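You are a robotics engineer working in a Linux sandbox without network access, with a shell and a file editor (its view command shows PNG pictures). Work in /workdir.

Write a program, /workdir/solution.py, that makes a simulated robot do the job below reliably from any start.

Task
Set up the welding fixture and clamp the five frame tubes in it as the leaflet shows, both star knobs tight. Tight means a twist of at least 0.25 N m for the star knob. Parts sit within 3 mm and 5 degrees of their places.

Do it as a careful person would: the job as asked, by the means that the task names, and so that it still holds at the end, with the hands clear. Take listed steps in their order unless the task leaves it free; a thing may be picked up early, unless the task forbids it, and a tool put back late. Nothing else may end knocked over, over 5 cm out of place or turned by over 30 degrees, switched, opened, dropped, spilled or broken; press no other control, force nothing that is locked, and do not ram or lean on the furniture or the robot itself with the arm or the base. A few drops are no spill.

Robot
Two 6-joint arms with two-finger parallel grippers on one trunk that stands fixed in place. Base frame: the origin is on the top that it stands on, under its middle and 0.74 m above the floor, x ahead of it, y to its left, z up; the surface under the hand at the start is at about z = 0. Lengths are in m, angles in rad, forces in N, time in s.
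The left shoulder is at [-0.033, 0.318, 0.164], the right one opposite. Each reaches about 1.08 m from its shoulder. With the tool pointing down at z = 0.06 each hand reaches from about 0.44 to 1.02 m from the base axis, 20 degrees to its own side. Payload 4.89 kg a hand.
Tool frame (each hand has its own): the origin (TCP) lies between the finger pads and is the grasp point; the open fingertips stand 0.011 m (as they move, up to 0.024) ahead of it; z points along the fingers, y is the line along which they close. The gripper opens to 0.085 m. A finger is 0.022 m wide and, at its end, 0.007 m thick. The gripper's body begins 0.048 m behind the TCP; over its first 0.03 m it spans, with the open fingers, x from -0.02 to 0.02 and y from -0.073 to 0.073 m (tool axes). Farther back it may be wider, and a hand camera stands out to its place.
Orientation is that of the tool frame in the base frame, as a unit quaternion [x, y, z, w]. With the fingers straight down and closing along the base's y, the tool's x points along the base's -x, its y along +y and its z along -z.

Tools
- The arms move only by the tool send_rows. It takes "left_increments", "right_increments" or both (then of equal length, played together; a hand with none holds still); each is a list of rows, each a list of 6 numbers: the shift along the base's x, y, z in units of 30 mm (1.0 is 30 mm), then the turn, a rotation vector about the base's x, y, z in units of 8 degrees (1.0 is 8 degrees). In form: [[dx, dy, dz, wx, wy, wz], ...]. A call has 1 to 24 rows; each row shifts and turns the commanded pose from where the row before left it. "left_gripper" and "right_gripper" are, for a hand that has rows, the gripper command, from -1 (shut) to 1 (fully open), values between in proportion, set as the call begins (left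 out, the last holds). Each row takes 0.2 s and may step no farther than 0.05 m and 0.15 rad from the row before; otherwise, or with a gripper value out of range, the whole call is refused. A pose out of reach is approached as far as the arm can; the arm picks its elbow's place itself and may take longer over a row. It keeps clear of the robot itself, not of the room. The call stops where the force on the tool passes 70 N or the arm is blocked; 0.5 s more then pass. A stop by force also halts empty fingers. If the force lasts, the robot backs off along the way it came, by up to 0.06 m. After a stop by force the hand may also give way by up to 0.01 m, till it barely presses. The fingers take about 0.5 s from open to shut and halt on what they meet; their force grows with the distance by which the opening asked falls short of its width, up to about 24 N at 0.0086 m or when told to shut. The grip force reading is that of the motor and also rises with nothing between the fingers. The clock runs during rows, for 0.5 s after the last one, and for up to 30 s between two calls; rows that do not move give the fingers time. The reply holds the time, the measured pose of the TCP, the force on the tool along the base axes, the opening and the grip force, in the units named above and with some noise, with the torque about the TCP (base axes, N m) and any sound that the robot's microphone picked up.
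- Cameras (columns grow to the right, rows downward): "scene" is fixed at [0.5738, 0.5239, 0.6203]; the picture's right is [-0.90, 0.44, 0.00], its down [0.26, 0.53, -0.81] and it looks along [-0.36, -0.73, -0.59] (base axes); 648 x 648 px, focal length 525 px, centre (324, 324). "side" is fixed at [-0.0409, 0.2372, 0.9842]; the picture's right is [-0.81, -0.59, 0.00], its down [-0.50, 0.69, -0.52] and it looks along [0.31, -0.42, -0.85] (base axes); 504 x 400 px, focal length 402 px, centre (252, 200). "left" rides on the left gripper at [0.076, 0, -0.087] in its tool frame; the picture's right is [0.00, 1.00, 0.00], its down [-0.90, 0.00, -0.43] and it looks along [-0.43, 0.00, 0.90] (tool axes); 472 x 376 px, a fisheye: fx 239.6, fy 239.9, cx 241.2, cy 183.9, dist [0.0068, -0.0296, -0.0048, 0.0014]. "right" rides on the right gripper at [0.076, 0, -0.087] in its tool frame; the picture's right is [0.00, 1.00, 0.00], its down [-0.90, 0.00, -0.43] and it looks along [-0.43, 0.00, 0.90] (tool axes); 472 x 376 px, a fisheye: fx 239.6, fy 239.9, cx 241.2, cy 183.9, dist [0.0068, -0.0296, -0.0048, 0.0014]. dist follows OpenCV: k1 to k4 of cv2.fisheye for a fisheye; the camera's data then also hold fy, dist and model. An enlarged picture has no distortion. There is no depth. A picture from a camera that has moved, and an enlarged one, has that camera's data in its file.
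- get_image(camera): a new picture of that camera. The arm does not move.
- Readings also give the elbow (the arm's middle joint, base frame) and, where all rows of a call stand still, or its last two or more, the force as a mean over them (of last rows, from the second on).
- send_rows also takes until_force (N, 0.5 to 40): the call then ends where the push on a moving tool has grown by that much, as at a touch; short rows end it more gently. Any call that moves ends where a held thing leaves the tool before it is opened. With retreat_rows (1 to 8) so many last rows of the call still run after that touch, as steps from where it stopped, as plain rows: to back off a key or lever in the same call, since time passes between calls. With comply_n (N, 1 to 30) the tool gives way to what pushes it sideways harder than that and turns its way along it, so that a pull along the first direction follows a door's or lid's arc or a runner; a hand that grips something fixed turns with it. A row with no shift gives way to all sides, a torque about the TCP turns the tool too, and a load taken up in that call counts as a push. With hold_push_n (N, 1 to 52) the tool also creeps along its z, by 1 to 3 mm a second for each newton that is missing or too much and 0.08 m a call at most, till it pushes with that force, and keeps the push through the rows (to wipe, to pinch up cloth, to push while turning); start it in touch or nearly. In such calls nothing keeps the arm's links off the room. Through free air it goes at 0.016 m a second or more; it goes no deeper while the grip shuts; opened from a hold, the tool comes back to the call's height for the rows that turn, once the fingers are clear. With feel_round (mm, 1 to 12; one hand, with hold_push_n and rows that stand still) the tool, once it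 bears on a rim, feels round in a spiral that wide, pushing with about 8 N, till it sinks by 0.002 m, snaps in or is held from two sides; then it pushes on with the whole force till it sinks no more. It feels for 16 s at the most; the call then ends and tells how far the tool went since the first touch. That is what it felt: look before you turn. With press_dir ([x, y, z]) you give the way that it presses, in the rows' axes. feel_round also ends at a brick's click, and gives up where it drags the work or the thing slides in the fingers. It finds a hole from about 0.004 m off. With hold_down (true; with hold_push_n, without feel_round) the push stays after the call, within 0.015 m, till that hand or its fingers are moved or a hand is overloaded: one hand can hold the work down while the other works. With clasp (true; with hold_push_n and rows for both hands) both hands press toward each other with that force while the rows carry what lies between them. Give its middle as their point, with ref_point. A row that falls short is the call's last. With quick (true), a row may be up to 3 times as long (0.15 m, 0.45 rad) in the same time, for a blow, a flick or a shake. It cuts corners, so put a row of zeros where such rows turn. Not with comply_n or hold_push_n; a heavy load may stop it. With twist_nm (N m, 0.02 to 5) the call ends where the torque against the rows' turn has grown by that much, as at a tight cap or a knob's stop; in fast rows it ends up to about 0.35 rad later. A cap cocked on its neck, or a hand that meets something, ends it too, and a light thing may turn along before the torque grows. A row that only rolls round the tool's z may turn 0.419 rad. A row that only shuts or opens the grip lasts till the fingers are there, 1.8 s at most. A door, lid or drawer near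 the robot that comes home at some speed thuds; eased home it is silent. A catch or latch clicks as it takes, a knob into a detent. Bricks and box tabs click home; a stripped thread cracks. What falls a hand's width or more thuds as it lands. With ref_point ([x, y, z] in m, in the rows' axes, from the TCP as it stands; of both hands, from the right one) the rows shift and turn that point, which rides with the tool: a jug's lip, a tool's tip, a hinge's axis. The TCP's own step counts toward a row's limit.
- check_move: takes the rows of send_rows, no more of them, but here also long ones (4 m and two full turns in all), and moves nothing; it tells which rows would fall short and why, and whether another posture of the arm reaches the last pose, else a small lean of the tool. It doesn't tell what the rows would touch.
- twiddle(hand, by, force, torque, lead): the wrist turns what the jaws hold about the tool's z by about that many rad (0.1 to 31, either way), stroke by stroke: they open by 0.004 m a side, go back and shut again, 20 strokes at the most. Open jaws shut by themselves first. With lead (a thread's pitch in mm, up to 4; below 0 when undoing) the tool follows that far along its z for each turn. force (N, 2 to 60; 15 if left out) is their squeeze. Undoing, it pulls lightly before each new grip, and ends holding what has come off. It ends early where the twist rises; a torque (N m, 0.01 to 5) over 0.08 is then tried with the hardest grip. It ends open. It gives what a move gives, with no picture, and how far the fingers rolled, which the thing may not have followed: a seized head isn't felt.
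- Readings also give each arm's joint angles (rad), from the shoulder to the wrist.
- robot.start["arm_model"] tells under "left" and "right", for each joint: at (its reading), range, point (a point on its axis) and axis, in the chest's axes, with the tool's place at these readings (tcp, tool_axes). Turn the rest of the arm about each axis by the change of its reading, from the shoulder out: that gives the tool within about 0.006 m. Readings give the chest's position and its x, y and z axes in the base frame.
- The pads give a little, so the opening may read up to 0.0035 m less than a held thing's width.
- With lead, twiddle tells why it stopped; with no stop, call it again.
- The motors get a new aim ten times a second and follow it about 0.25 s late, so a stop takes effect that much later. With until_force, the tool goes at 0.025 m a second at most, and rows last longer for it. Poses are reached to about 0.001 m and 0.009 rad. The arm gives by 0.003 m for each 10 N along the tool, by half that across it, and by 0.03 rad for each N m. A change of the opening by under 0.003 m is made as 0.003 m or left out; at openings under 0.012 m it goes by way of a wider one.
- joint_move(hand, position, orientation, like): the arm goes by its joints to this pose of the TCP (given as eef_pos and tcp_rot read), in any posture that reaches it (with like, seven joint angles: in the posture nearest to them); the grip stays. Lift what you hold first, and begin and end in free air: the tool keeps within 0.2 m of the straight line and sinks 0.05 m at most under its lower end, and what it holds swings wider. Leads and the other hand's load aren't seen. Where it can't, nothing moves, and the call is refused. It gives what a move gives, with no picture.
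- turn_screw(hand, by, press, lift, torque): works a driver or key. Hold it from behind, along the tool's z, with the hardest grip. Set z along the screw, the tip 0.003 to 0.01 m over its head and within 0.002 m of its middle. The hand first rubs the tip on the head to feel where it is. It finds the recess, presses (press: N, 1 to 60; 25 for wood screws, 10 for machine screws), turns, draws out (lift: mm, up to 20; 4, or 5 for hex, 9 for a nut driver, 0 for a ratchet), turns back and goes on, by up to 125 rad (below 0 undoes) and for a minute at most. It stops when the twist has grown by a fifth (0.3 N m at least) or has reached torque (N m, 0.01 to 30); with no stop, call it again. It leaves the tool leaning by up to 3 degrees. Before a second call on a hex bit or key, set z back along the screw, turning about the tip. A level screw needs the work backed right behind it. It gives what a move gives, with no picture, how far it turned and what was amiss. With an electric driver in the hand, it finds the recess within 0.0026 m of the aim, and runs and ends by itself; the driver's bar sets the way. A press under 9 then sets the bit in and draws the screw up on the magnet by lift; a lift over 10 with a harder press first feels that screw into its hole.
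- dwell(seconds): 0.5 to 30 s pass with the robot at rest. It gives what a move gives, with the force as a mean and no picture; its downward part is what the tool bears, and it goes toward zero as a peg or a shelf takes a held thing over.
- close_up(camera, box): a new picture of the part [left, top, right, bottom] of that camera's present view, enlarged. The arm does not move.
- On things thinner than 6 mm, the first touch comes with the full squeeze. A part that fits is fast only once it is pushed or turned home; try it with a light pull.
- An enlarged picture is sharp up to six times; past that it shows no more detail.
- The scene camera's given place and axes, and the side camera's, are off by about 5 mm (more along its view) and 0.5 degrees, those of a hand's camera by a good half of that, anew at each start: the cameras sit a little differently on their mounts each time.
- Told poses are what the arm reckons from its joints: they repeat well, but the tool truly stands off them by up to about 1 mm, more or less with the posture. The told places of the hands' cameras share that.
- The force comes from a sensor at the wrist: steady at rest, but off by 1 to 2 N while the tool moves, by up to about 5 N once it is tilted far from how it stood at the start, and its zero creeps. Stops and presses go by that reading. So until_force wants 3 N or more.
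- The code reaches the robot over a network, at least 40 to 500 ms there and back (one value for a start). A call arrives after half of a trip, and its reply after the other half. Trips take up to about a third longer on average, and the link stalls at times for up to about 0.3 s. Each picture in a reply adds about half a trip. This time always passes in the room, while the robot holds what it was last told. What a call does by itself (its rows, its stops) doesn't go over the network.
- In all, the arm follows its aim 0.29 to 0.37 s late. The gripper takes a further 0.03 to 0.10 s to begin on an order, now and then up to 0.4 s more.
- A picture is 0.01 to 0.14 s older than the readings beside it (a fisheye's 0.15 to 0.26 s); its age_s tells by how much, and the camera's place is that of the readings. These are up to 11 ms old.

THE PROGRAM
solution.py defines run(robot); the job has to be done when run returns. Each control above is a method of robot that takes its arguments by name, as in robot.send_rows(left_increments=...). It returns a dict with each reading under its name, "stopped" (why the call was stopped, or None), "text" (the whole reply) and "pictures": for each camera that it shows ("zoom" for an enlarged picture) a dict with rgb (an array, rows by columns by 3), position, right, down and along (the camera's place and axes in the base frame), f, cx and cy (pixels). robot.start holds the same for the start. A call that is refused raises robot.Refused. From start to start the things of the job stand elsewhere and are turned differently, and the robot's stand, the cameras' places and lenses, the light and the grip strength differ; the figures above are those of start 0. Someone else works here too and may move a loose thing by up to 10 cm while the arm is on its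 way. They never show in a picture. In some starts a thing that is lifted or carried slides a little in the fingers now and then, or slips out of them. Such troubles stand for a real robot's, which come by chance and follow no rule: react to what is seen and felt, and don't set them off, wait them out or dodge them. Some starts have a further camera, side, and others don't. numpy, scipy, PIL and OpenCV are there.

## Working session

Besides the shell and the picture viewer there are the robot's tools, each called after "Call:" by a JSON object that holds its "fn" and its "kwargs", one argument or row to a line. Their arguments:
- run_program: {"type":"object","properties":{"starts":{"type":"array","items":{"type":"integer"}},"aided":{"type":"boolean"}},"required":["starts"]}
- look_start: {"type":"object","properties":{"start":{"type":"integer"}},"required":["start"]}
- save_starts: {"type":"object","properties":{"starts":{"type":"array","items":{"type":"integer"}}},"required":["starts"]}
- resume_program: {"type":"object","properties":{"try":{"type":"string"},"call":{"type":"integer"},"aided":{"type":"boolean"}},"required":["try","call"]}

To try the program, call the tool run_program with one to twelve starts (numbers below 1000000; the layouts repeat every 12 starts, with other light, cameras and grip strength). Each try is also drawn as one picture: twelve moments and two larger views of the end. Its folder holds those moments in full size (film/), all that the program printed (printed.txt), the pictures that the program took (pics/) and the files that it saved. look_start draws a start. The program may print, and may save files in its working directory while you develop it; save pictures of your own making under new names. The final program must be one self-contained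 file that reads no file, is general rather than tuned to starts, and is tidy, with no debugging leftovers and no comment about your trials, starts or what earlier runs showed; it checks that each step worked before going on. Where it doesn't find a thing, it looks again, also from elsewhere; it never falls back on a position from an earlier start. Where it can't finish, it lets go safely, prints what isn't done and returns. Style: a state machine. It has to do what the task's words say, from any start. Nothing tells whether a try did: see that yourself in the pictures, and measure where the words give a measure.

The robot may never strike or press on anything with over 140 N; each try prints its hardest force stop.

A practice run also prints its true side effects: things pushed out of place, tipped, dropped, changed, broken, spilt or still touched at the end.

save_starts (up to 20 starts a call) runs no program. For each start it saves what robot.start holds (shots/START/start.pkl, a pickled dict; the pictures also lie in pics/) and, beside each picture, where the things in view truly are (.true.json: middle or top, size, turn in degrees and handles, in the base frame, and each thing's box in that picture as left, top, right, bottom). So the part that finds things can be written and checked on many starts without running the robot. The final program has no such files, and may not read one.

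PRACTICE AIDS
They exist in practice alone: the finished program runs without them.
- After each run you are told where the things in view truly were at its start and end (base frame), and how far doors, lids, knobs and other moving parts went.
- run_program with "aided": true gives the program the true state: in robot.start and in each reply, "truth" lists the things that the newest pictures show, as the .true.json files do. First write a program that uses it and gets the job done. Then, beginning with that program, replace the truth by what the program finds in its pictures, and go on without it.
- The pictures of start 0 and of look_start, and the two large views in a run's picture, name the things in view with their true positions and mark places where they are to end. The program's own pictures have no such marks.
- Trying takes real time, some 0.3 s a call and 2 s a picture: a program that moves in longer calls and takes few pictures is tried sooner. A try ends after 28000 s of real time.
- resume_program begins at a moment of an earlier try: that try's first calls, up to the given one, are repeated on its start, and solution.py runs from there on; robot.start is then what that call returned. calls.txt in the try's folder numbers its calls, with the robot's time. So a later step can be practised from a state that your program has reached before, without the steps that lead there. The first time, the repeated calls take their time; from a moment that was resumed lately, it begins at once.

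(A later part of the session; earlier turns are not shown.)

```bash
cd /workdir; cat src/70_plans.py src/80_seating.py
```

```text
# ------------------------------------------------------------------ planning a transfer

MOST_TILT = np.radians(62)
SPARES = ((0.008, 0.9), (0.014, 0.3), (0.022, 0.0))         # fingers wider than the part, and the cost
LIFTS = np.array([0, 0.01, 0.022, 0.036, 0.05, 0.065, 0.08, 0.1, 0.12])
NO_LOAD = np.zeros((0, 4))
NARROW = 0.006                  # the opening for pressing on things: shut tips could jam in a bore
HOVER = 0.002


@dataclass
class Berth:
    """A tool pose to which the hand can come straight down."""

    pose: np.ndarray
    opening: float
    lift: float
    cost: float
    way_out: tuple = ()         # the offsets through which the load is lifted away

    @property
    def hover(self):
        return shifted(self.pose, Z * self.lift)


@dataclass
class Goal:
    """Poses, in the plate's frame, any of which will do for a part. Without a place it is set aside."""

    poses: np.ndarray
    cost: float = 0.0
    place: Place = None


@dataclass
class Plan:
    hand: Hand
    part: Part
    grip: np.ndarray            # the tool in the part's frame
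    width: float
    pick: Berth
    target: np.ndarray          # the part in the plate's frame
    drop: Berth
    goal: Goal
    cost: float

    @property
    def place(self):
        return self.goal.place


@dataclass
class Tug:
    """The fingertips come down on a part that cannot be gripped, and draw it along a way."""

    hand: Hand
    part: Part
    berth: Berth
    way: np.ndarray


@cache
def all_grips(kind):
    """Every way to hold a kind of part: tool poses in its frame, widths and costs."""
    own, grips = Solids(kind.body + kind.pegs), []
    for point, axis, width, cost in kind.grips:
        balls = hand_balls(width + 0.008)
        downward = X if axis[2] == 1 else unit(axis[2] * axis - Z)
        for k, side, (rank, (ahead, aside)) in itertools.product(range(24), (1, -1), enumerate(kind.depths)):
            y, z = side * axis, apply(turn(axis * k * np.pi / 12), downward)
            pose = frame(point, np.c_[np.cross(y, z), y, z]) @ frame((aside, 0, ahead - fingertip(width)))
            if np.min(own.distance(apply(pose, balls[:, :3])) - balls[:, 3]) > 0.002:
                grips.append((pose, width, cost + 0.6 * rank))
    return tuple(map(np.array, zip(*grips)))


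def berth(arm, solids, pose, width, load, spares=SPARES):
    """The best opening and height from which to come down to a tool pose, or None."""
    q, allowed = arm.solve([shifted(pose, Z * lift) for lift in LIFTS])
    q, options = q[:np.argmin(np.r_[allowed, False])], []
    for spare, cost in spares if len(q) > 3 else ():
        balls = hand_balls(width, width + spare)
        carried = np.vstack([balls, load])
        free = Space(arm, solids, carried).slack(q[3:]) > -0.004
        top = 3 + np.argmax(free)
        tool, links = arm.clearance(q[:top], carried, solids)
        tool = tool[:, :len(balls)]
        if not free.any() or tool.min() < 0.0008 or links.min() < 0.008:
            break
        heights = apply(pose, balls[:, :3])[:, 2] - balls[:, 3]
        cramp = np.max(0.6 * np.minimum(heights - heights.min(), 0.012) - tool, initial=0)
        cost += 200 * cramp + 40 * max(0.025 - links.min(), 0)
        options.append(Berth(pose, width + spare, LIFTS[top], cost, (Z * LIFTS[top],)))
    return min(options, key=lambda option: option.cost, default=None)


def low_berth(arm, solids, pose, width, load):
    """A berth for a part under the arm's own shoulder, which has to be drawn out before it can rise; or None."""
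    outward = (pose[:3, 3] - arm.shoulder) * (1, 1, 0)
    found = length(outward) < 0.4 and berth(arm, solids, pose, width, NO_LOAD)
    if not found:
        return None
    space = Space(arm, solids, np.vstack([hand_balls(width), load]))
    as_it_lies = arm.clearance(arm.solve(pose)[0], space.carried, solids)[1][0]
    heights = ((0.044, 0.008), (0.014, min(0.008, as_it_lies - 0.001)))         # with the load's gap to the arm
    for (height, gap), reach, veer in itertools.product(heights, (0.06, 0.11, 0.16), (0, 0.5, -0.5, 1, -1)):
        step = apply(turn(Z * veer), reach * unit(outward))
        way = np.array([Z * height, Z * height + step, Z * 0.08 + step])
        offsets = np.linspace(way[:-1], way[1:], 8, axis=1).reshape(-1, 3)
        q, allowed = arm.solve([shifted(pose, offset) for offset in offsets])
        tool, laden = arm.clearance(q, space.carried, solids)
        links = arm.clearance(q, hand_balls(width), solids)[1]
        clear = tool.min() > 0.004 and links.min() > 0.008 and laden.min() > gap
        if allowed.all() and clear and space.slack(q[-1:])[0] > 0:
            return replace(found, way_out=tuple(way), cost=found.cost + 1 + 5 * reach)
    return None


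def strain(arm, poses, most_tilt, tilt_cost):
    """Joint angles for tool poses and how awkward they are; infinite where the arm cannot."""
    tilt = np.arccos(np.clip(-poses[:, 2, 2], -1, 1))
    q, cost = np.zeros((len(poses), 6)), np.full(len(poses), np.inf)
    sound = np.flatnonzero((tilt < most_tilt) & (np.abs(poses[:, 2, 1]) < 0.45))
    if len(sound):
        q[sound], allowed = arm.solve(poses[sound])
        sound = sound[allowed]
        margin = np.minimum(q[sound] - arm.limits[:, 0], arm.limits[:, 1] - q[sound])
        cost[sound] = tilt_cost * tilt[sound] + 5 * np.maximum(0.3 - margin, 0).sum(1)
    return q, cost


def roomy(arm, solids, q, openings):
    """In which postures the hand, opened so far, and the arm touch nothing."""
    free = np.zeros(len(q), bool)
    for opening in set(openings):
        tool, links = arm.clearance(q[openings == opening], hand_balls(opening), solids)
        free[openings == opening] = (tool.min(1) > 0.0008) & (links > 0.008)
    return free


def on_top(part, points):
    """Points raised to the height of a part's top."""
    return np.asarray(points) * (1, 1, 0) + Z * apply(part.pose, part.kind.bulk)[:, 2].max()


def top_spots(part):
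    """Spots spread over a part's top."""
    points, spots = apply(part.pose, part.kind.bulk), []
    for point in sorted(points[points[:, 2] > points[:, 2].max() - 0.002], key=lambda p: length(p - part.middle)):
        if all(length(point - spot) > max(0.009, part.kind.size / 4) for spot in spots):
            spots.append(point)
    return on_top(part, spots)


def presses(spots):
    """Tool poses in which the fingertips hover just over the spots, and the spot of each."""
    turns = [tool_down((0, 0, 0), k * np.pi / 12) @ turn(Y * lean * np.pi / 12)
             @ frame((0.011 * np.sign(lean), 0, -fingertip(NARROW))) for k in range(24) for lean in range(-4, 5)]
    return np.array([shifted(t, s + HOVER * Z) for s in spots for t in turns]), np.repeat(spots, len(turns), axis=0)


class Planner:
    """Chooses the hand, the grip and the target for a part."""

    def __init__(self, work):
        self.work = work

    def to_places(self, places):
        return [Goal(place.pose @ np.array(place.kind.alike), place=place) for place in places]

    def aside(self, part, hand, taker):
        """Goals on free spots of the bench that suit a hand, and the one that takes the part from there."""
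        kind, plate = part.kind, self.work.plate
        xs, ys = np.arange(-0.32, 0.28, 0.03), np.arange(-0.52, 0.53, 0.03)
        spots = np.array([(x, y, 0.012 - PLATE_TOP) for x in xs for y in ys])
        reaches = [length(apply(plate, spots)[:, :2] - h.arm.shoulder[:2]) for h in (hand, taker)]
        solids = Solids(self.work.things(but=part))
        room = solids.distance(apply(plate, spots))
        costs = 15 * np.maximum(np.abs(np.array(reaches) - 0.55) - 0.2, 0).sum(0) + 30 * (0.1 - room)
        costs += length(apply(plate, spots) - self.work.whereabouts(part)) + 0.5 * length(spots)
        rests = kind.rests + ([kind.grounded(inverse(plate) @ hand.load)] if part is hand.held else [])
        alike, goals, used = np.array(kind.alike[::1 + len(kind.alike) // 9]), [], []
        for k in sorted(np.flatnonzero(room > 0.035), key=costs.__getitem__):
            if len(used) < 6 and all(length(spots[k] - spot) > 0.07 for spot in used):
                before = len(goals)
                for (rank, rest), yaw in itertools.product(enumerate(rests), np.arange(8) * np.pi / 4):
                    pose = kind.resting(rest, yaw, *spots[k, :2], -PLATE_TOP)
                    skin = apply(plate @ pose, kind.skin)
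                    gap = solids.distance(skin).min()
                    if gap > 0.022 and over(BENCH, plate, skin).all():
                        goals.append(Goal(pose @ alike, costs[k] + 8 * rank + 20 * max(0.05 - gap, 0)))
                used += [spots[k]] * (len(goals) > before)
        return goals

    def plan(self, hand, part, goals, limit=np.inf):
        """The cheapest way for a hand to bring a part to one of the goals, or None."""
        kind, arm, solids = part.kind, hand.arm, self.work.obstacles(hand, but=part)
        if part is hand.held:
            grips, widths, costs = inverse(part.pose)[None], np.array([hand.width]), np.zeros(1)
            q = hand.joints[None]
        else:
            grips, widths, costs = all_grips(kind)
            q, extra = strain(arm, part.pose @ grips, MOST_TILT, 2)
            extra += self.work.spite(hand, part.pose @ grips) + 0.1 * np.abs(q - hand.joints) @ Arm.LEVERS
            costs = costs + extra
            sound = np.flatnonzero(costs < limit)
            sound = sound[roomy(arm, solids, q[sound], widths[sound] + SPARES[0][0])]
            grips, widths, costs, q = (a[sound] for a in (grips, widths, costs, q))
        rows = []
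        for goal in goals if len(grips) else ():
            screwed = goal.place is not None and kind is KNOB
            drops = (self.work.plate @ goal.poses[:, None] @ grips).reshape(-1, 4, 4)
            ends, extra = strain(arm, drops, 0.12 if screwed else MOST_TILT, 8 if kind in TUBES else 5)
            extra += screwed * 0.5 * (np.pi + ends[:, 5] * arm.mirror[1]) + self.work.spite(hand, drops)
            n, g = np.divmod(np.arange(len(drops)), len(grips))
            total = goal.cost + costs[g] + extra + 0.1 * np.abs(ends - q[g]) @ Arm.LEVERS
            rows += [(total[k], g[k], goal.poses[n[k]], drops[k], goal) for k in np.flatnonzero(total < limit)]
        berths, best = {}, None

        def berth_at(pose, g, finder=berth):
            key = finder, *np.round(pose[:3].ravel(), 3)
            if key not in berths:
                berths[key] = finder(arm, solids, pose, widths[g], kind.balls(inverse(grips[g])))
            return berths[key]

        for cost, g, target, pose, goal in sorted(rows, key=lambda row: row[0]):
            if cost >= limit or len(berths) > 800:
                break
            if part is hand.held:
                pick = Berth(hand.pose, 0, 0, 0)
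            else:
                pick = berth_at(part.pose @ grips[g], g) or berth_at(part.pose @ grips[g], g, low_berth)
            drop = pick and berth_at(pose, g)
            if drop and cost + pick.cost + drop.cost < limit:
                limit = cost + pick.cost + drop.cost
                best = Plan(hand, part, grips[g], widths[g], pick, target, drop, goal, limit)
        return best

    def direct(self, parts, places, hands):
        """The cheapest plan that brings one of the parts to one of the places, or None."""
        best, goals = None, self.to_places(places)
        for hand, part in itertools.product(hands, parts):
            best = self.plan(hand, part, goals, best.cost if best else DEAREST) or best
        return best

    def relay(self, part, places, hands):
        """A plan that sets a part aside; if possible so that it can go to one of the places from there."""
        spot = apply(self.work.plate, places[0].pose[:3, 3] if places else np.zeros(3))
        taker = min(self.work.hands, key=lambda h: abs(length(spot[:2] - h.arm.shoulder[:2]) - 0.55))
        fallback = None
        for hand in sorted(hands, key=lambda h: h is not taker):
            goals = self.aside(part, hand, taker)
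            for _ in range(10):
                plan = self.plan(hand, part, goals)
                if plan is None:
                    break
                set_aside = Part(part.kind, self.work.plate @ plan.target)
                with self.work.without(part):
                    if not places or self.direct([set_aside], places, self.work.hands):
                        return plan
                fallback = fallback or plan
                goals = [goal for goal in goals if goal is not plan.goal]
        return fallback

    def free_ways(self, part):
        """Offsets along which a part can slide over what it lies on."""
        plate, solids = self.work.plate, Solids(self.work.things(but=part))
        points = apply(part.pose, part.kind.bulk)
        points = points[points[:, 2] > points[:, 2].min() + 0.003]
        least = min(solids.distance(points).min(), 0.002) - 0.001
        if least < -0.005:              # it stands in a hole
            return
        for spoke in _spokes(8) + [-spoke for spoke in _spokes(8)]:
            for reach in (0.015, 0.03, 0.05, 0.075, 0.11):
                way = reach * spoke
                level = np.ptp(ground(plate, [part.middle, part.middle + way])) == 0
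                swept = points + np.linspace(0 * way, way, 12)[:, None]
                if not (level and over(BENCH, plate, swept[-1]).all() and solids.distance(swept).min() > least):
                    break
                yield way

    def ease(self, part, offset, limit):
        """What it would cost to grip a part once it has been shifted; infinite if more than the limit."""
        moved, cost = Part(part.kind, shifted(part.pose, offset)), np.inf
        with self.work.without(part):
            for hand in self.work.hands:
                plan = self.plan(hand, moved, [Goal(inverse(self.work.plate) @ moved.pose[None])], min(cost, limit))
                cost = plan.cost if plan else cost
        return cost

    def footholds(self, hand, part, spots):
        """The handiest berths at spots on top of a part, each with its spot."""
        poses, spots = presses(spots)
        solids, (q, costs) = self.work.obstacles(hand), strain(hand.arm, poses, MOST_TILT, 1)
        costs += 20 * length(spots - part.middle) + self.work.spite(hand, poses)
        costs += 0.1 * np.abs(q - hand.joints) @ Arm.LEVERS
        order = np.argsort(costs)[:np.isfinite(costs).sum()]
        for k in order[roomy(hand.arm, solids, q[order], np.full(len(order), NARROW))]:
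            found = berth(hand.arm, solids, poses[k], NARROW, NO_LOAD, [(0, costs[k])])
            if found:
                yield hand, spots[k], found

    def tug(self, part):
        """The best way to draw a part to where it can be gripped, or None."""
        starts = [start for hand in self.work.hands
                  for start in itertools.islice(self.footholds(hand, part, top_spots(part)), 40)]
        solids = {hand: self.work.obstacles(hand, but=part) for hand in self.work.hands}
        best, limit = None, 3 * DEAREST
        for way in sorted(self.free_ways(part), key=length):
            costs = np.array([found.cost + 100 * abs(np.cross(spot - part.middle, unit(way))[2]) + 20 * length(way)
                              for _, spot, found in starts])
            for k in np.argsort(costs)[:np.sum(costs < limit)]:
                hand, _, found = starts[k]
                line = [shifted(found.pose, share * way - 0.001 * Z) for share in np.linspace(0, 1, 8)]
                q, allowed = hand.arm.solve(line)
                clear = allowed.all() and roomy(hand.arm, solids[hand], q, np.full(len(q), NARROW)).all()
                if clear and berth(hand.arm, solids[hand], line[-1], NARROW, NO_LOAD, [(0, 0)]):
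                    cost = costs[k] + self.ease(part, 0.8 * way, limit - costs[k])
                    if cost < limit:
                        best, limit = Tug(hand, part, found, way), cost
                    break
        return best

    def tamper(self, part, probe):
        """A hand, and the berth from which it can press a part at one of its probes."""
        spots = on_top(part, apply(part.pose, [probe]))
        options = [option for hand in self.work.hands
                   for option in itertools.islice(self.footholds(hand, part, spots), 4)]
        if not options:
            raise Trouble(f"no hand can press on the {part.kind.name}")
        hand, _, found = min(options, key=lambda option: option[2].cost)
        return hand, found

    def wrench(self, place):
        """A hand, and the berth in which its fingers stand round a knob on its stud."""
        options = []
        for hand, yaw in itertools.product(self.work.hands, np.arange(8) * np.pi / 4):
            pose = hand.plate @ tool_down(place.pose[:3, 3] + Z * (0.011 + fingertip(0.044)), yaw)
            found = berth(hand.arm, self.work.obstacles(hand), pose, 0.06, NO_LOAD)
            if found:
                q, cost = strain(hand.arm, pose[None], MOST_TILT, 0)
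                cost += abs(q[0, 5]) + 0.3 * np.abs(q[0] - hand.joints) @ Arm.LEVERS
                options.append((found.cost + cost[0], hand, found))
        if not options:
            raise Trouble("no hand can get at the knob")
        return min(options, key=lambda option: option[0])[1:]

    def best(self, parts, places, hands):
        """A plan for one of the parts: straight to one of the places, or else by way of the bench."""
        relays = (self.relay(part, places, hands) for part in parts)
        return self.direct(parts, places, hands) or next(filter(None, relays), None)


# ------------------------------------------------------------------ seating a part by touch

SEATED = 0.0035                 # a part that stops this close above its place is in
FLUSH = 0.0015                  # and this close there is no doubt of it
TUBE_SEATED = 0.016             # a tube may have slid down in the fingers by this much
TIGHTEN_TO = 0.45               # N m, safely over the 0.25 that counts as tight
LONG_TUBE_WEIGHT = -3.5 * Z


def imbalance(hand, torque_when_empty):
    """How far along itself a lifted long tube is off its supposed place, by the torque of its weight."""
    expected = np.cross(hand.load[:3, 3] - apply(hand.pose, SENSOR), LONG_TUBE_WEIGHT)
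    per_metre = np.cross(hand.load[:3, 2], LONG_TUBE_WEIGHT)
    return abs((hand.wrist_torque - torque_when_empty - expected) @ per_metre) / (per_metre @ per_metre)


def height_over(hand, target):
    """How far the middle of the held part is above that of its target."""
    middle = hand.held.kind.middle
    return apply(hand.load, middle)[2] - apply(target, middle)[2]


def come_down(hand, pose):
    """Line the held part up over a pose and lower it there, where nothing should be in its way."""
    over_it = shifted(pose, Z * max(height_over(hand, pose), 0))
    if hand.lower(over_it, 10) or hand.lower(pose, 8):
        raise Trouble(f"the {hand.held.kind.name} met something {1000 * height_over(hand, pose):.0f} mm too early")


def check_depth(hand, target):
    if height_over(hand, target) > (TUBE_SEATED if hand.held.kind in TUBES else SEATED):
        raise Trouble(f"the {hand.held.kind.name} stopped {1000 * height_over(hand, target):.0f} mm above its place")


def set_down(hand, target):
    """Stand the held part on the bench."""
    come_down(hand, shifted(target, Z * 0.02))
    hand.lower(shifted(target, -Z * 0.008), 3.5, step=0.0015)


def draw_along(tug):
    """Press the fingertips on a part's top and draw it over what it lies on."""
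    hand, kind, over_it = tug.hand, tug.part.kind, tug.berth.pose
    depth = 0.016 if kind is BLOCK else 0.006               # a block rocks on its pegs
    early = hand.line(shifted(over_it, Z * 0.003), step=0.005, until_force=4)
    if early or not hand.line(shifted(over_it, -Z * depth), step=0.001, until_force=3):
        raise Trouble(f"the fingertips did not find the top of the {kind.name}")
    push = {"hold_push_n": 8 if kind is LONG_TUBE else 6, "press_dir": [0, 0, -1]}
    hand.follow([hand.aim] * 4, **push)
    hand.line(shifted(hand.aim, tug.way), step=0.004, until_force=15, **push)


def press_down(hand, over_it):
    """Press the fingertips on a part's top. Returns how much higher than it should that stands."""
    hand.line(shifted(over_it, Z * 0.012), step=0.005, until_force=4)
    if not hand.line(shifted(over_it, -Z * 0.014), step=0.002, until_force=16):
        raise Trouble("the fingertips found nothing to press on")
    return hand.pose[2, 3] - over_it[2, 3] + HOVER


def push_home(hand, target):
    """Bring pegs into their holes, or a bore down its stud."""
    come_down(hand, shifted(target, Z * (hand.held.kind.entry + 0.013)))
    hand.lower(shifted(target, -Z * 0.003), 8, step=0.002)
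    if height_over(hand, target) > SEATED:
        hand.follow([hand.aim] * 4, hold_push_n=14, feel_round=4, press_dir=[0, 0, -1])
        hand.check_hold()
    check_depth(hand, target)


def lay_tube(hand, target, outward, way):
    """Lay a tube between its stops, which leave it hardly any play.

    One end goes down first and feels for its stop, then the other end follows,
    and last the tube is pushed outward against the corner blocks.
    """
    half = hand.held.kind.body[0].half[2]
    along = way * target[:3, 2]
    inside = shifted(target, -0.003 * outward)
    raised = shifted(inside, Z * 0.013)
    pivot = raised[:3, 3] + along * half - Z * 0.003
    tilted = turn_about(pivot, np.cross(Z, along) * 0.01 / half) @ raised
    come_down(hand, shifted(tilted, -along * (0.003 + 0.03 * half)))
    for force in (4, 8):
        if not hand.lower(shifted(tilted, along * 0.02), force, step=0.001):
            raise Trouble("the tube's end did not find its stop")
        found = along * ((hand.load[:3, 3] - tilted[:3, 3]) @ along)
        if found @ along > -0.0015:
            break
    hand.lower(shifted(raised, found), 10, step=0.002)
    if hand.lower(shifted(inside, found + Z * 0.002), 10, step=0.002):
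        check_depth(hand, target)
        found = found + Z * height_over(hand, target)
        hand.lower(shifted(inside, found + Z * 0.002), 20)
    if outward.any():
        if not hand.lower(shifted(target, found + Z * 0.002 + 0.005 * outward), 6, step=0.001):
            raise Trouble("the tube's side did not find the corner blocks")
    hand.lower(shifted(hand.aim @ hand.held.pose, -Z * 0.005), 8, step=0.001)
    check_depth(hand, target)


def start_thread(hand, target, feel):
    """Set a knob on its stud and turn it on until a light pull shows that it has caught."""
    on_top = shifted(target, Z * KNOB.entry)
    come_down(hand, shifted(on_top, Z * 0.008))
    if not hand.lower(shifted(on_top, -Z * 0.006), 4, step=0.001):
        raise Trouble("the knob did not find its stud")
    if feel:
        hand.follow([hand.aim] * 4, hold_push_n=6, feel_round=4, press_dir=[0, 0, -1])
        found = hand.load
        hand.line(shifted(hand.aim, Z * 0.008))
        hand.take_bearings()
        hand.lower(shifted(found, Z * 0.006), 8)
        hand.lower(shifted(found, -Z * 0.004), 4, step=0.001)
    poses = np.array([turn_about(target[:3, 3], -Z * 0.14 * k) @ hand.aim for k in range(1, 41)])
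    q, allowed = hand.arm.solve(poses)
    allowed &= np.r_[True, np.abs(np.diff(q[:, 5])) < 1]
    poses = poses[:np.argmin(np.r_[allowed, False])]
    for half in (poses[:20], poses[20:]):
        if len(half):
            hand.follow(shifted(half, Z * (hand.aim[2, 3] - half[0, 2, 3])), hold_push_n=7, press_dir=[0, 0, -1])
    hand.check_hold()
    hand.line(shifted(hand.aim, Z * 0.0015))
    if not hand.lower(shifted(hand.aim @ hand.held.pose, Z * 0.005), 5, step=0.001):
        raise Trouble("the knob's thread did not catch")


def screw_down(hand):
    """Twiddle the knob between the open fingers down its stud, until a fresh grip cannot turn it on."""
    working = hand.aim
    for _ in range(6):
        reply = hand.note(hand.robot.twiddle(hand=hand.name, by=20, force=20, torque=TIGHTEN_TO,
                                             lead=1000 * THREAD_PITCH))
        hand.aim = hand.pose
        if "torque" in str(reply["stopped"]) and abs(reply["fingers rolled"]) < 0.8:
            return
        hand.grip(0.07)
        hand.line(working)
    raise Trouble("the knob does not get tight")


def check_knob(hand, target):
    """Feel, from the fingers' place round a knob, that it has gone all the way down."""
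    top = target[2, 3] + KNOB.corners[:, 2].max()
    hand.line(shifted(hand.aim, Z * 0.04), until_force=15)
    hand.grip(0.02)
    reach = fingertip(hand.width)
    touched = hand.line(shifted(hand.aim, Z * (top - 0.006 + reach - hand.aim[2, 3])), step=0.002, until_force=4)
    if not touched or hand.pose[2, 3] - reach > top + 0.003:
        raise Trouble("the knob does not sit on its washer")
```

```bash
cd /workdir; cat dev/trace.py dev/dropper.py; cat dev/edit.py
```

```text
# ---- development only: tracing and checkpoints
import pickle,time,os
np.set_printoptions(precision=4,suppress=True,linewidth=200)
_log=open('trace.txt','w'); _J=None; _calls=[0]; _truth=[]; _fits=[]; RESUME=None
def L(*a): print(*a,file=_log,flush=True)
class _Robot:
    def __init__(s,r): s.r=r; s.start=r.start; s.Refused=r.Refused
    def __getattr__(s,n):
        def f(**k):
            rep=getattr(s.r,n)(**k); _calls[0]+=1
            if 'truth' in rep and rep['truth']: _truth[:]=rep['truth']
            opts={a:(round(float(b),2) if 'gripper' in a else b) for a,b in k.items() if 'increments' not in a and a not in('box',)}
            if 'leant' in rep['text']: _print('LEANT call',_calls[0],_state[0],[l for l in rep['text'].split('\n') if 'leant' in l]); L('   LEANT',rep['left_joint angles'],rep['right_joint angles'])
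            if n in('twiddle',) or 'leant' in rep['text'] or 'heard' in rep['text'] or rep.get('stopped') or 'hold_push_n' in k or 'until_force' in k or 'twist_nm' in k or any('gripper' in a for a in k):
                h='left' if any(a.startswith('left') for a in k) or k.get('hand')=='left' else 'right'
                extra=[l for l in rep['text'].split('\n') if not l.startswith(('left_','right_','chest','clock','truth')) and 'joints allow' not in l]
                L('     ',_calls[0],n,opts,np.array(rep[h+'_eef_pos']),'F',np.round(rep[h+'_force'],1),'T',np.round(rep[h+'_torque'],2),'w',rep[h+'_width'],' '.join(extra).replace('the force on the tool changed by as much as was asked; the commanded pose now lies on the row\'s line, as far along as the tool got','TOUCH')[:500])
            return rep
        return f
def _dump(v): return dict(rgb=v.rgb,told=v.told,f=v.focal,c=v.centre,tool=v.tool,balls=v.balls,arms=[(p.pose,p.half,p.radius) for p in v.arms.prisms],name=v.camera.name,error=v.camera.error,grey=v.camera.grey)
_nv=[0]; _snap=Workplace.snap
def _snap2(s,hand,points):
    v=_snap(s,hand,points); v.n=_nv[0]; _nv[0]+=1; os.makedirs('views',exist_ok=True)
    d=_dump(v); d.update(state=_state[0],truth=list(_truth),down=_J.down,parts=[(p.kind.name,p.pose,p.place is not None) for p in s.parts],plate=s.plate,hplate=hand.plate,held=hand.held and (hand.held.kind.name,hand.held.pose),target=_J.plan and (_J.plan.part.kind.name,_J.plan.target,_J.plan.part.pose),lost=_J.lost and (_J.lost[0].name,_J.lost[1]))
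    pickle.dump(d,open(f'views/{v.n}.pkl','wb')); return v
Workplace.snap=_snap2
def _terr(kind,pose):
    c=apply(pose,(kind.corners.min(0)+kind.corners.max(0))/2)
    T=sorted([t for t in _truth if t['name']==kind.name and length(c-t['centre'])<0.04],key=lambda t:length(c-t['centre']))
    return '' if not T else f"truth_err {np.round((c-T[0]['centre'])*1000,1)} tilt {T[0]['tilt']}"
_fh=slide
def slide(kind,pose,view,downs):
    p=_fh(kind,pose,view,downs); q=pose if p is None else p; s,r=difference(pose,q); A=view.tool[:3,:3]
    s=(apply(q,kind.middle)-apply(pose,kind.middle))@A
    L(f'   held v{view.n}',_terr(kind,pose),*(() if p is None else (f'SLID {np.round(s*1000,1)} turn {np.degrees(r@A)[1]:.0f} ->',_terr(kind,q)))); _fits.append((view.n,kind.name,q)); return p
_ib=imbalance
def imbalance(h,t):
    v=_ib(h,t); L(f'   imbalance {1000*v:.0f}'); return v
_sc=score
def score(kind,pose,views,solids):
    v=_sc(kind,pose,views,solids)
    if _state[0] in('inspect','approach','verify','tighten','audit') and len(views)==1:
        L(f'   {_state[0]} v{views[0].n} {kind.name} score {v:.2f}/{_J.plan.part.score if _J.plan else 0:.2f} at {np.round(apply(pose,kind.middle),3)}',_terr(kind,pose)); _fits.append((views[0].n,kind.name,pose))
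    return v
_ts=Job.take_stock
def _ts2(j,views,chart,sure):
    before=list(j.work.parts); t=time.process_time(); r=_ts(j,views,chart,sure)
    L(f'   stock v{views[0].n}-{views[-1].n} {time.process_time()-t:.0f}s gone',[p.kind.name for p in before if p not in j.work.parts])
    for p in j.work.parts:
        if p not in before:
            _fits.extend((v.n,p.kind.name,p.pose) for v in views)
            if len(before): L(f'   found {p.kind.name} {p.score:.2f} {np.round(p.middle,3)} up {np.round(p.pose[2,:3],2)}',_terr(p.kind,p.pose),'ADOPTED' if p.place else '')
    return r
Job.take_stock=_ts2
_gl=Hand.glide
def _gl2(h,q,target=None):
    q0=h.joints
    try: _gl(h,q,target)
    except Trouble as e:
        L('   glide',h.name,q0,'->',q,'got',h.joints,' '.join(l for l in h.readings['text'].split('\n') if not l.startswith(('left_','right_','chest','clock','truth')))[:600]); raise
Hand.glide=_gl2
_state=['']; _step=Job.step
def _save(j):
    w=j.work
    return dict(calls=_calls[0],plate=w.plate,hands=[(h.aim,h.opening,h.plate,h.camera.error,h.camera.grey,h.camera.mount,h.camera.focal,h.camera.centre,h.camera.size) for h in w.hands],
      parts=[(p.kind.name,p.pose,p.place and j.places.index(p.place),p.score) for p in w.parts],done=[p.done for p in j.places],start={k:v for k,v in j.robot.start.items()})
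_checks={}
def _step2(j,state):
    _state[0]=state.__name__; t=time.time()
    if state.__name__=='choose':
        c=_save(j); _checks[_calls[0]]=c
        if len(_checks)>1: c.pop('start')
        pickle.dump(_checks,open('checks.pkl','wb'))
    L(state.__name__,'call',_calls[0],'clock',j.work.readings['clock'])
    nxt=_step(j,state)
    if state.__name__ in('choose','inspect','put_aside') and j.plan:
        p=j.plan; L(f"   plan {p.hand.name} {p.part.kind.name} {np.round(p.part.middle,3)} -> {p.place.label if p.place else np.round(p.target[:3,3],2)} cost {p.cost:.1f} tilt {np.degrees(angle(p.pick.pose[:3,2],-Z)):.0f}/{np.degrees(angle(p.drop.pose[:3,2],-Z)):.0f}")
    if state.__name__=='survey': L('   known',[(p.kind.name[-4:],round(p.score,2)) for p in j.work.parts if p.place is None])
    if nxt and nxt.__name__=='recover': L('   TROUBLE')
    pickle.dump(_fits,open('fits.pkl','wb'))
    return nxt
Job.step=_step2
_print=print
def print(*a,**k):
    _print(*a,**k)
    if 'file' not in k: _print('   >>',*a,file=_log,flush=True)
def run(robot):
    global _J
    r=_Robot(robot); t0=time.time()
    if RESUME:
        C=pickle.load(open(f'/workdir/runs/{RESUME[0]}/checks.pkl','rb')); c=C[RESUME[1]]; now=robot.start
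        r.start={**C[min(C)]['start'],**{k:v for k,v in now.items() if k not in('pictures','arm_model')}}; _calls[0]=RESUME[1]
    j=_J=Job(r); w=j.work
    if not RESUME: j.run()
    else:
        w.plate=c['plate']; w.choose_parking(); j.surveys=1
        for h,d in zip(w.hands,c['hands']): h.aim,h.opening,h.plate,h.camera.error,h.camera.grey,h.camera.mount,h.camera.focal,h.camera.centre,h.camera.size=d
        for n,pose,pl,*sc in c['parts']:
            p=Part({k.name:k for k in KINDS}[n],pose,sc[0] if sc else 0.6); w.parts.append(p)
            if pl is not None: p.place=j.places[pl]; p.place.part=p
        for p,d in zip(j.places,c['done']): p.done=d
        state=j.choose
        while state: state=j.step(state)
    import resource; print(f'real {time.time()-t0:.0f}s cpu {time.process_time():.0f}s troubles {j.troubles} mem {resource.getrusage(0).ru_maxrss//1024}')
_cd=check_depth
def check_depth(hand,target):
    L(f'   depth {hand.name} {hand.held.kind.name} {1000*height_over(hand,target):.1f}'); _cd(hand,target)
_pd=press_down
def press_down(hand,over_it):
    v=_pd(hand,over_it); L(f'   pressed {hand.name} {_J.place.kind.name} {1000*v:.1f} tilt {np.degrees(angle(over_it[:3,2],-Z)):.0f}',_terr(_J.place.kind,_J.place.part.pose)); return v
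_ca=calibrate
def calibrate(*a):
    p,s=_ca(*a); L(f'   calibrated {s:.2f}',p[:3,3]); return p,s

# ---- development only: drop parts on purpose
_rng=[None]; _drops=[0]; _gl3=Hand.glide
_P={'corner block':0.12,'long tube':0.2,'short tube':0.25,'stop pin':0.2,'clamp bar':0.35,'thick washer':0.4,'star knob':0.45}
def _glide3(h,q,target=None):
    if _rng[0] is None: _rng[0]=np.random.default_rng(int(h.robot.start['pictures']['scene']['rgb'].sum()))
    r=_rng[0]
    if h.held and target is not None and _state[0]=='carry' and not _J.gauged and _J.attempts==0 and _drops[0]<7 and r.random()<_P[h.held.kind.name]:
        f=r.uniform(0.25,1.0); _gl3(h,h.joints+f*(q-h.joints)); _drops[0]+=1
        _print(f'DROP {h.held.kind.name} at',np.round(apply(h.load,h.held.kind.middle)-_J.work.plate[:3,3],2),'call',_calls[0]); L('   >> DROP',h.held.kind.name,apply(h.load,h.held.kind.middle))
        h.grip(h.width+0.012); h.grip(0)
        raise Trouble('dropped')
    _gl3(h,q,target)
Hand.glide=_glide3
def sub(path,*pairs):
    path='/workdir/src/'+path; s=open(path).read()
    for a,b in zip(pairs[::2],pairs[1::2]):
        assert s.count(a)==1,(s.count(a),a[:70]); s=s.replace(a,b)
    open(path,'w').write(s)
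def between(path,a,b,new):
    path='/workdir/src/'+path; s=open(path).read(); assert s.count(a)==1,(s.count(a),a)
    i=s.index(a); j=s.index(b,i+1) if b else len(s); open(path,'w').write(s[:i]+new+s[j:])
```

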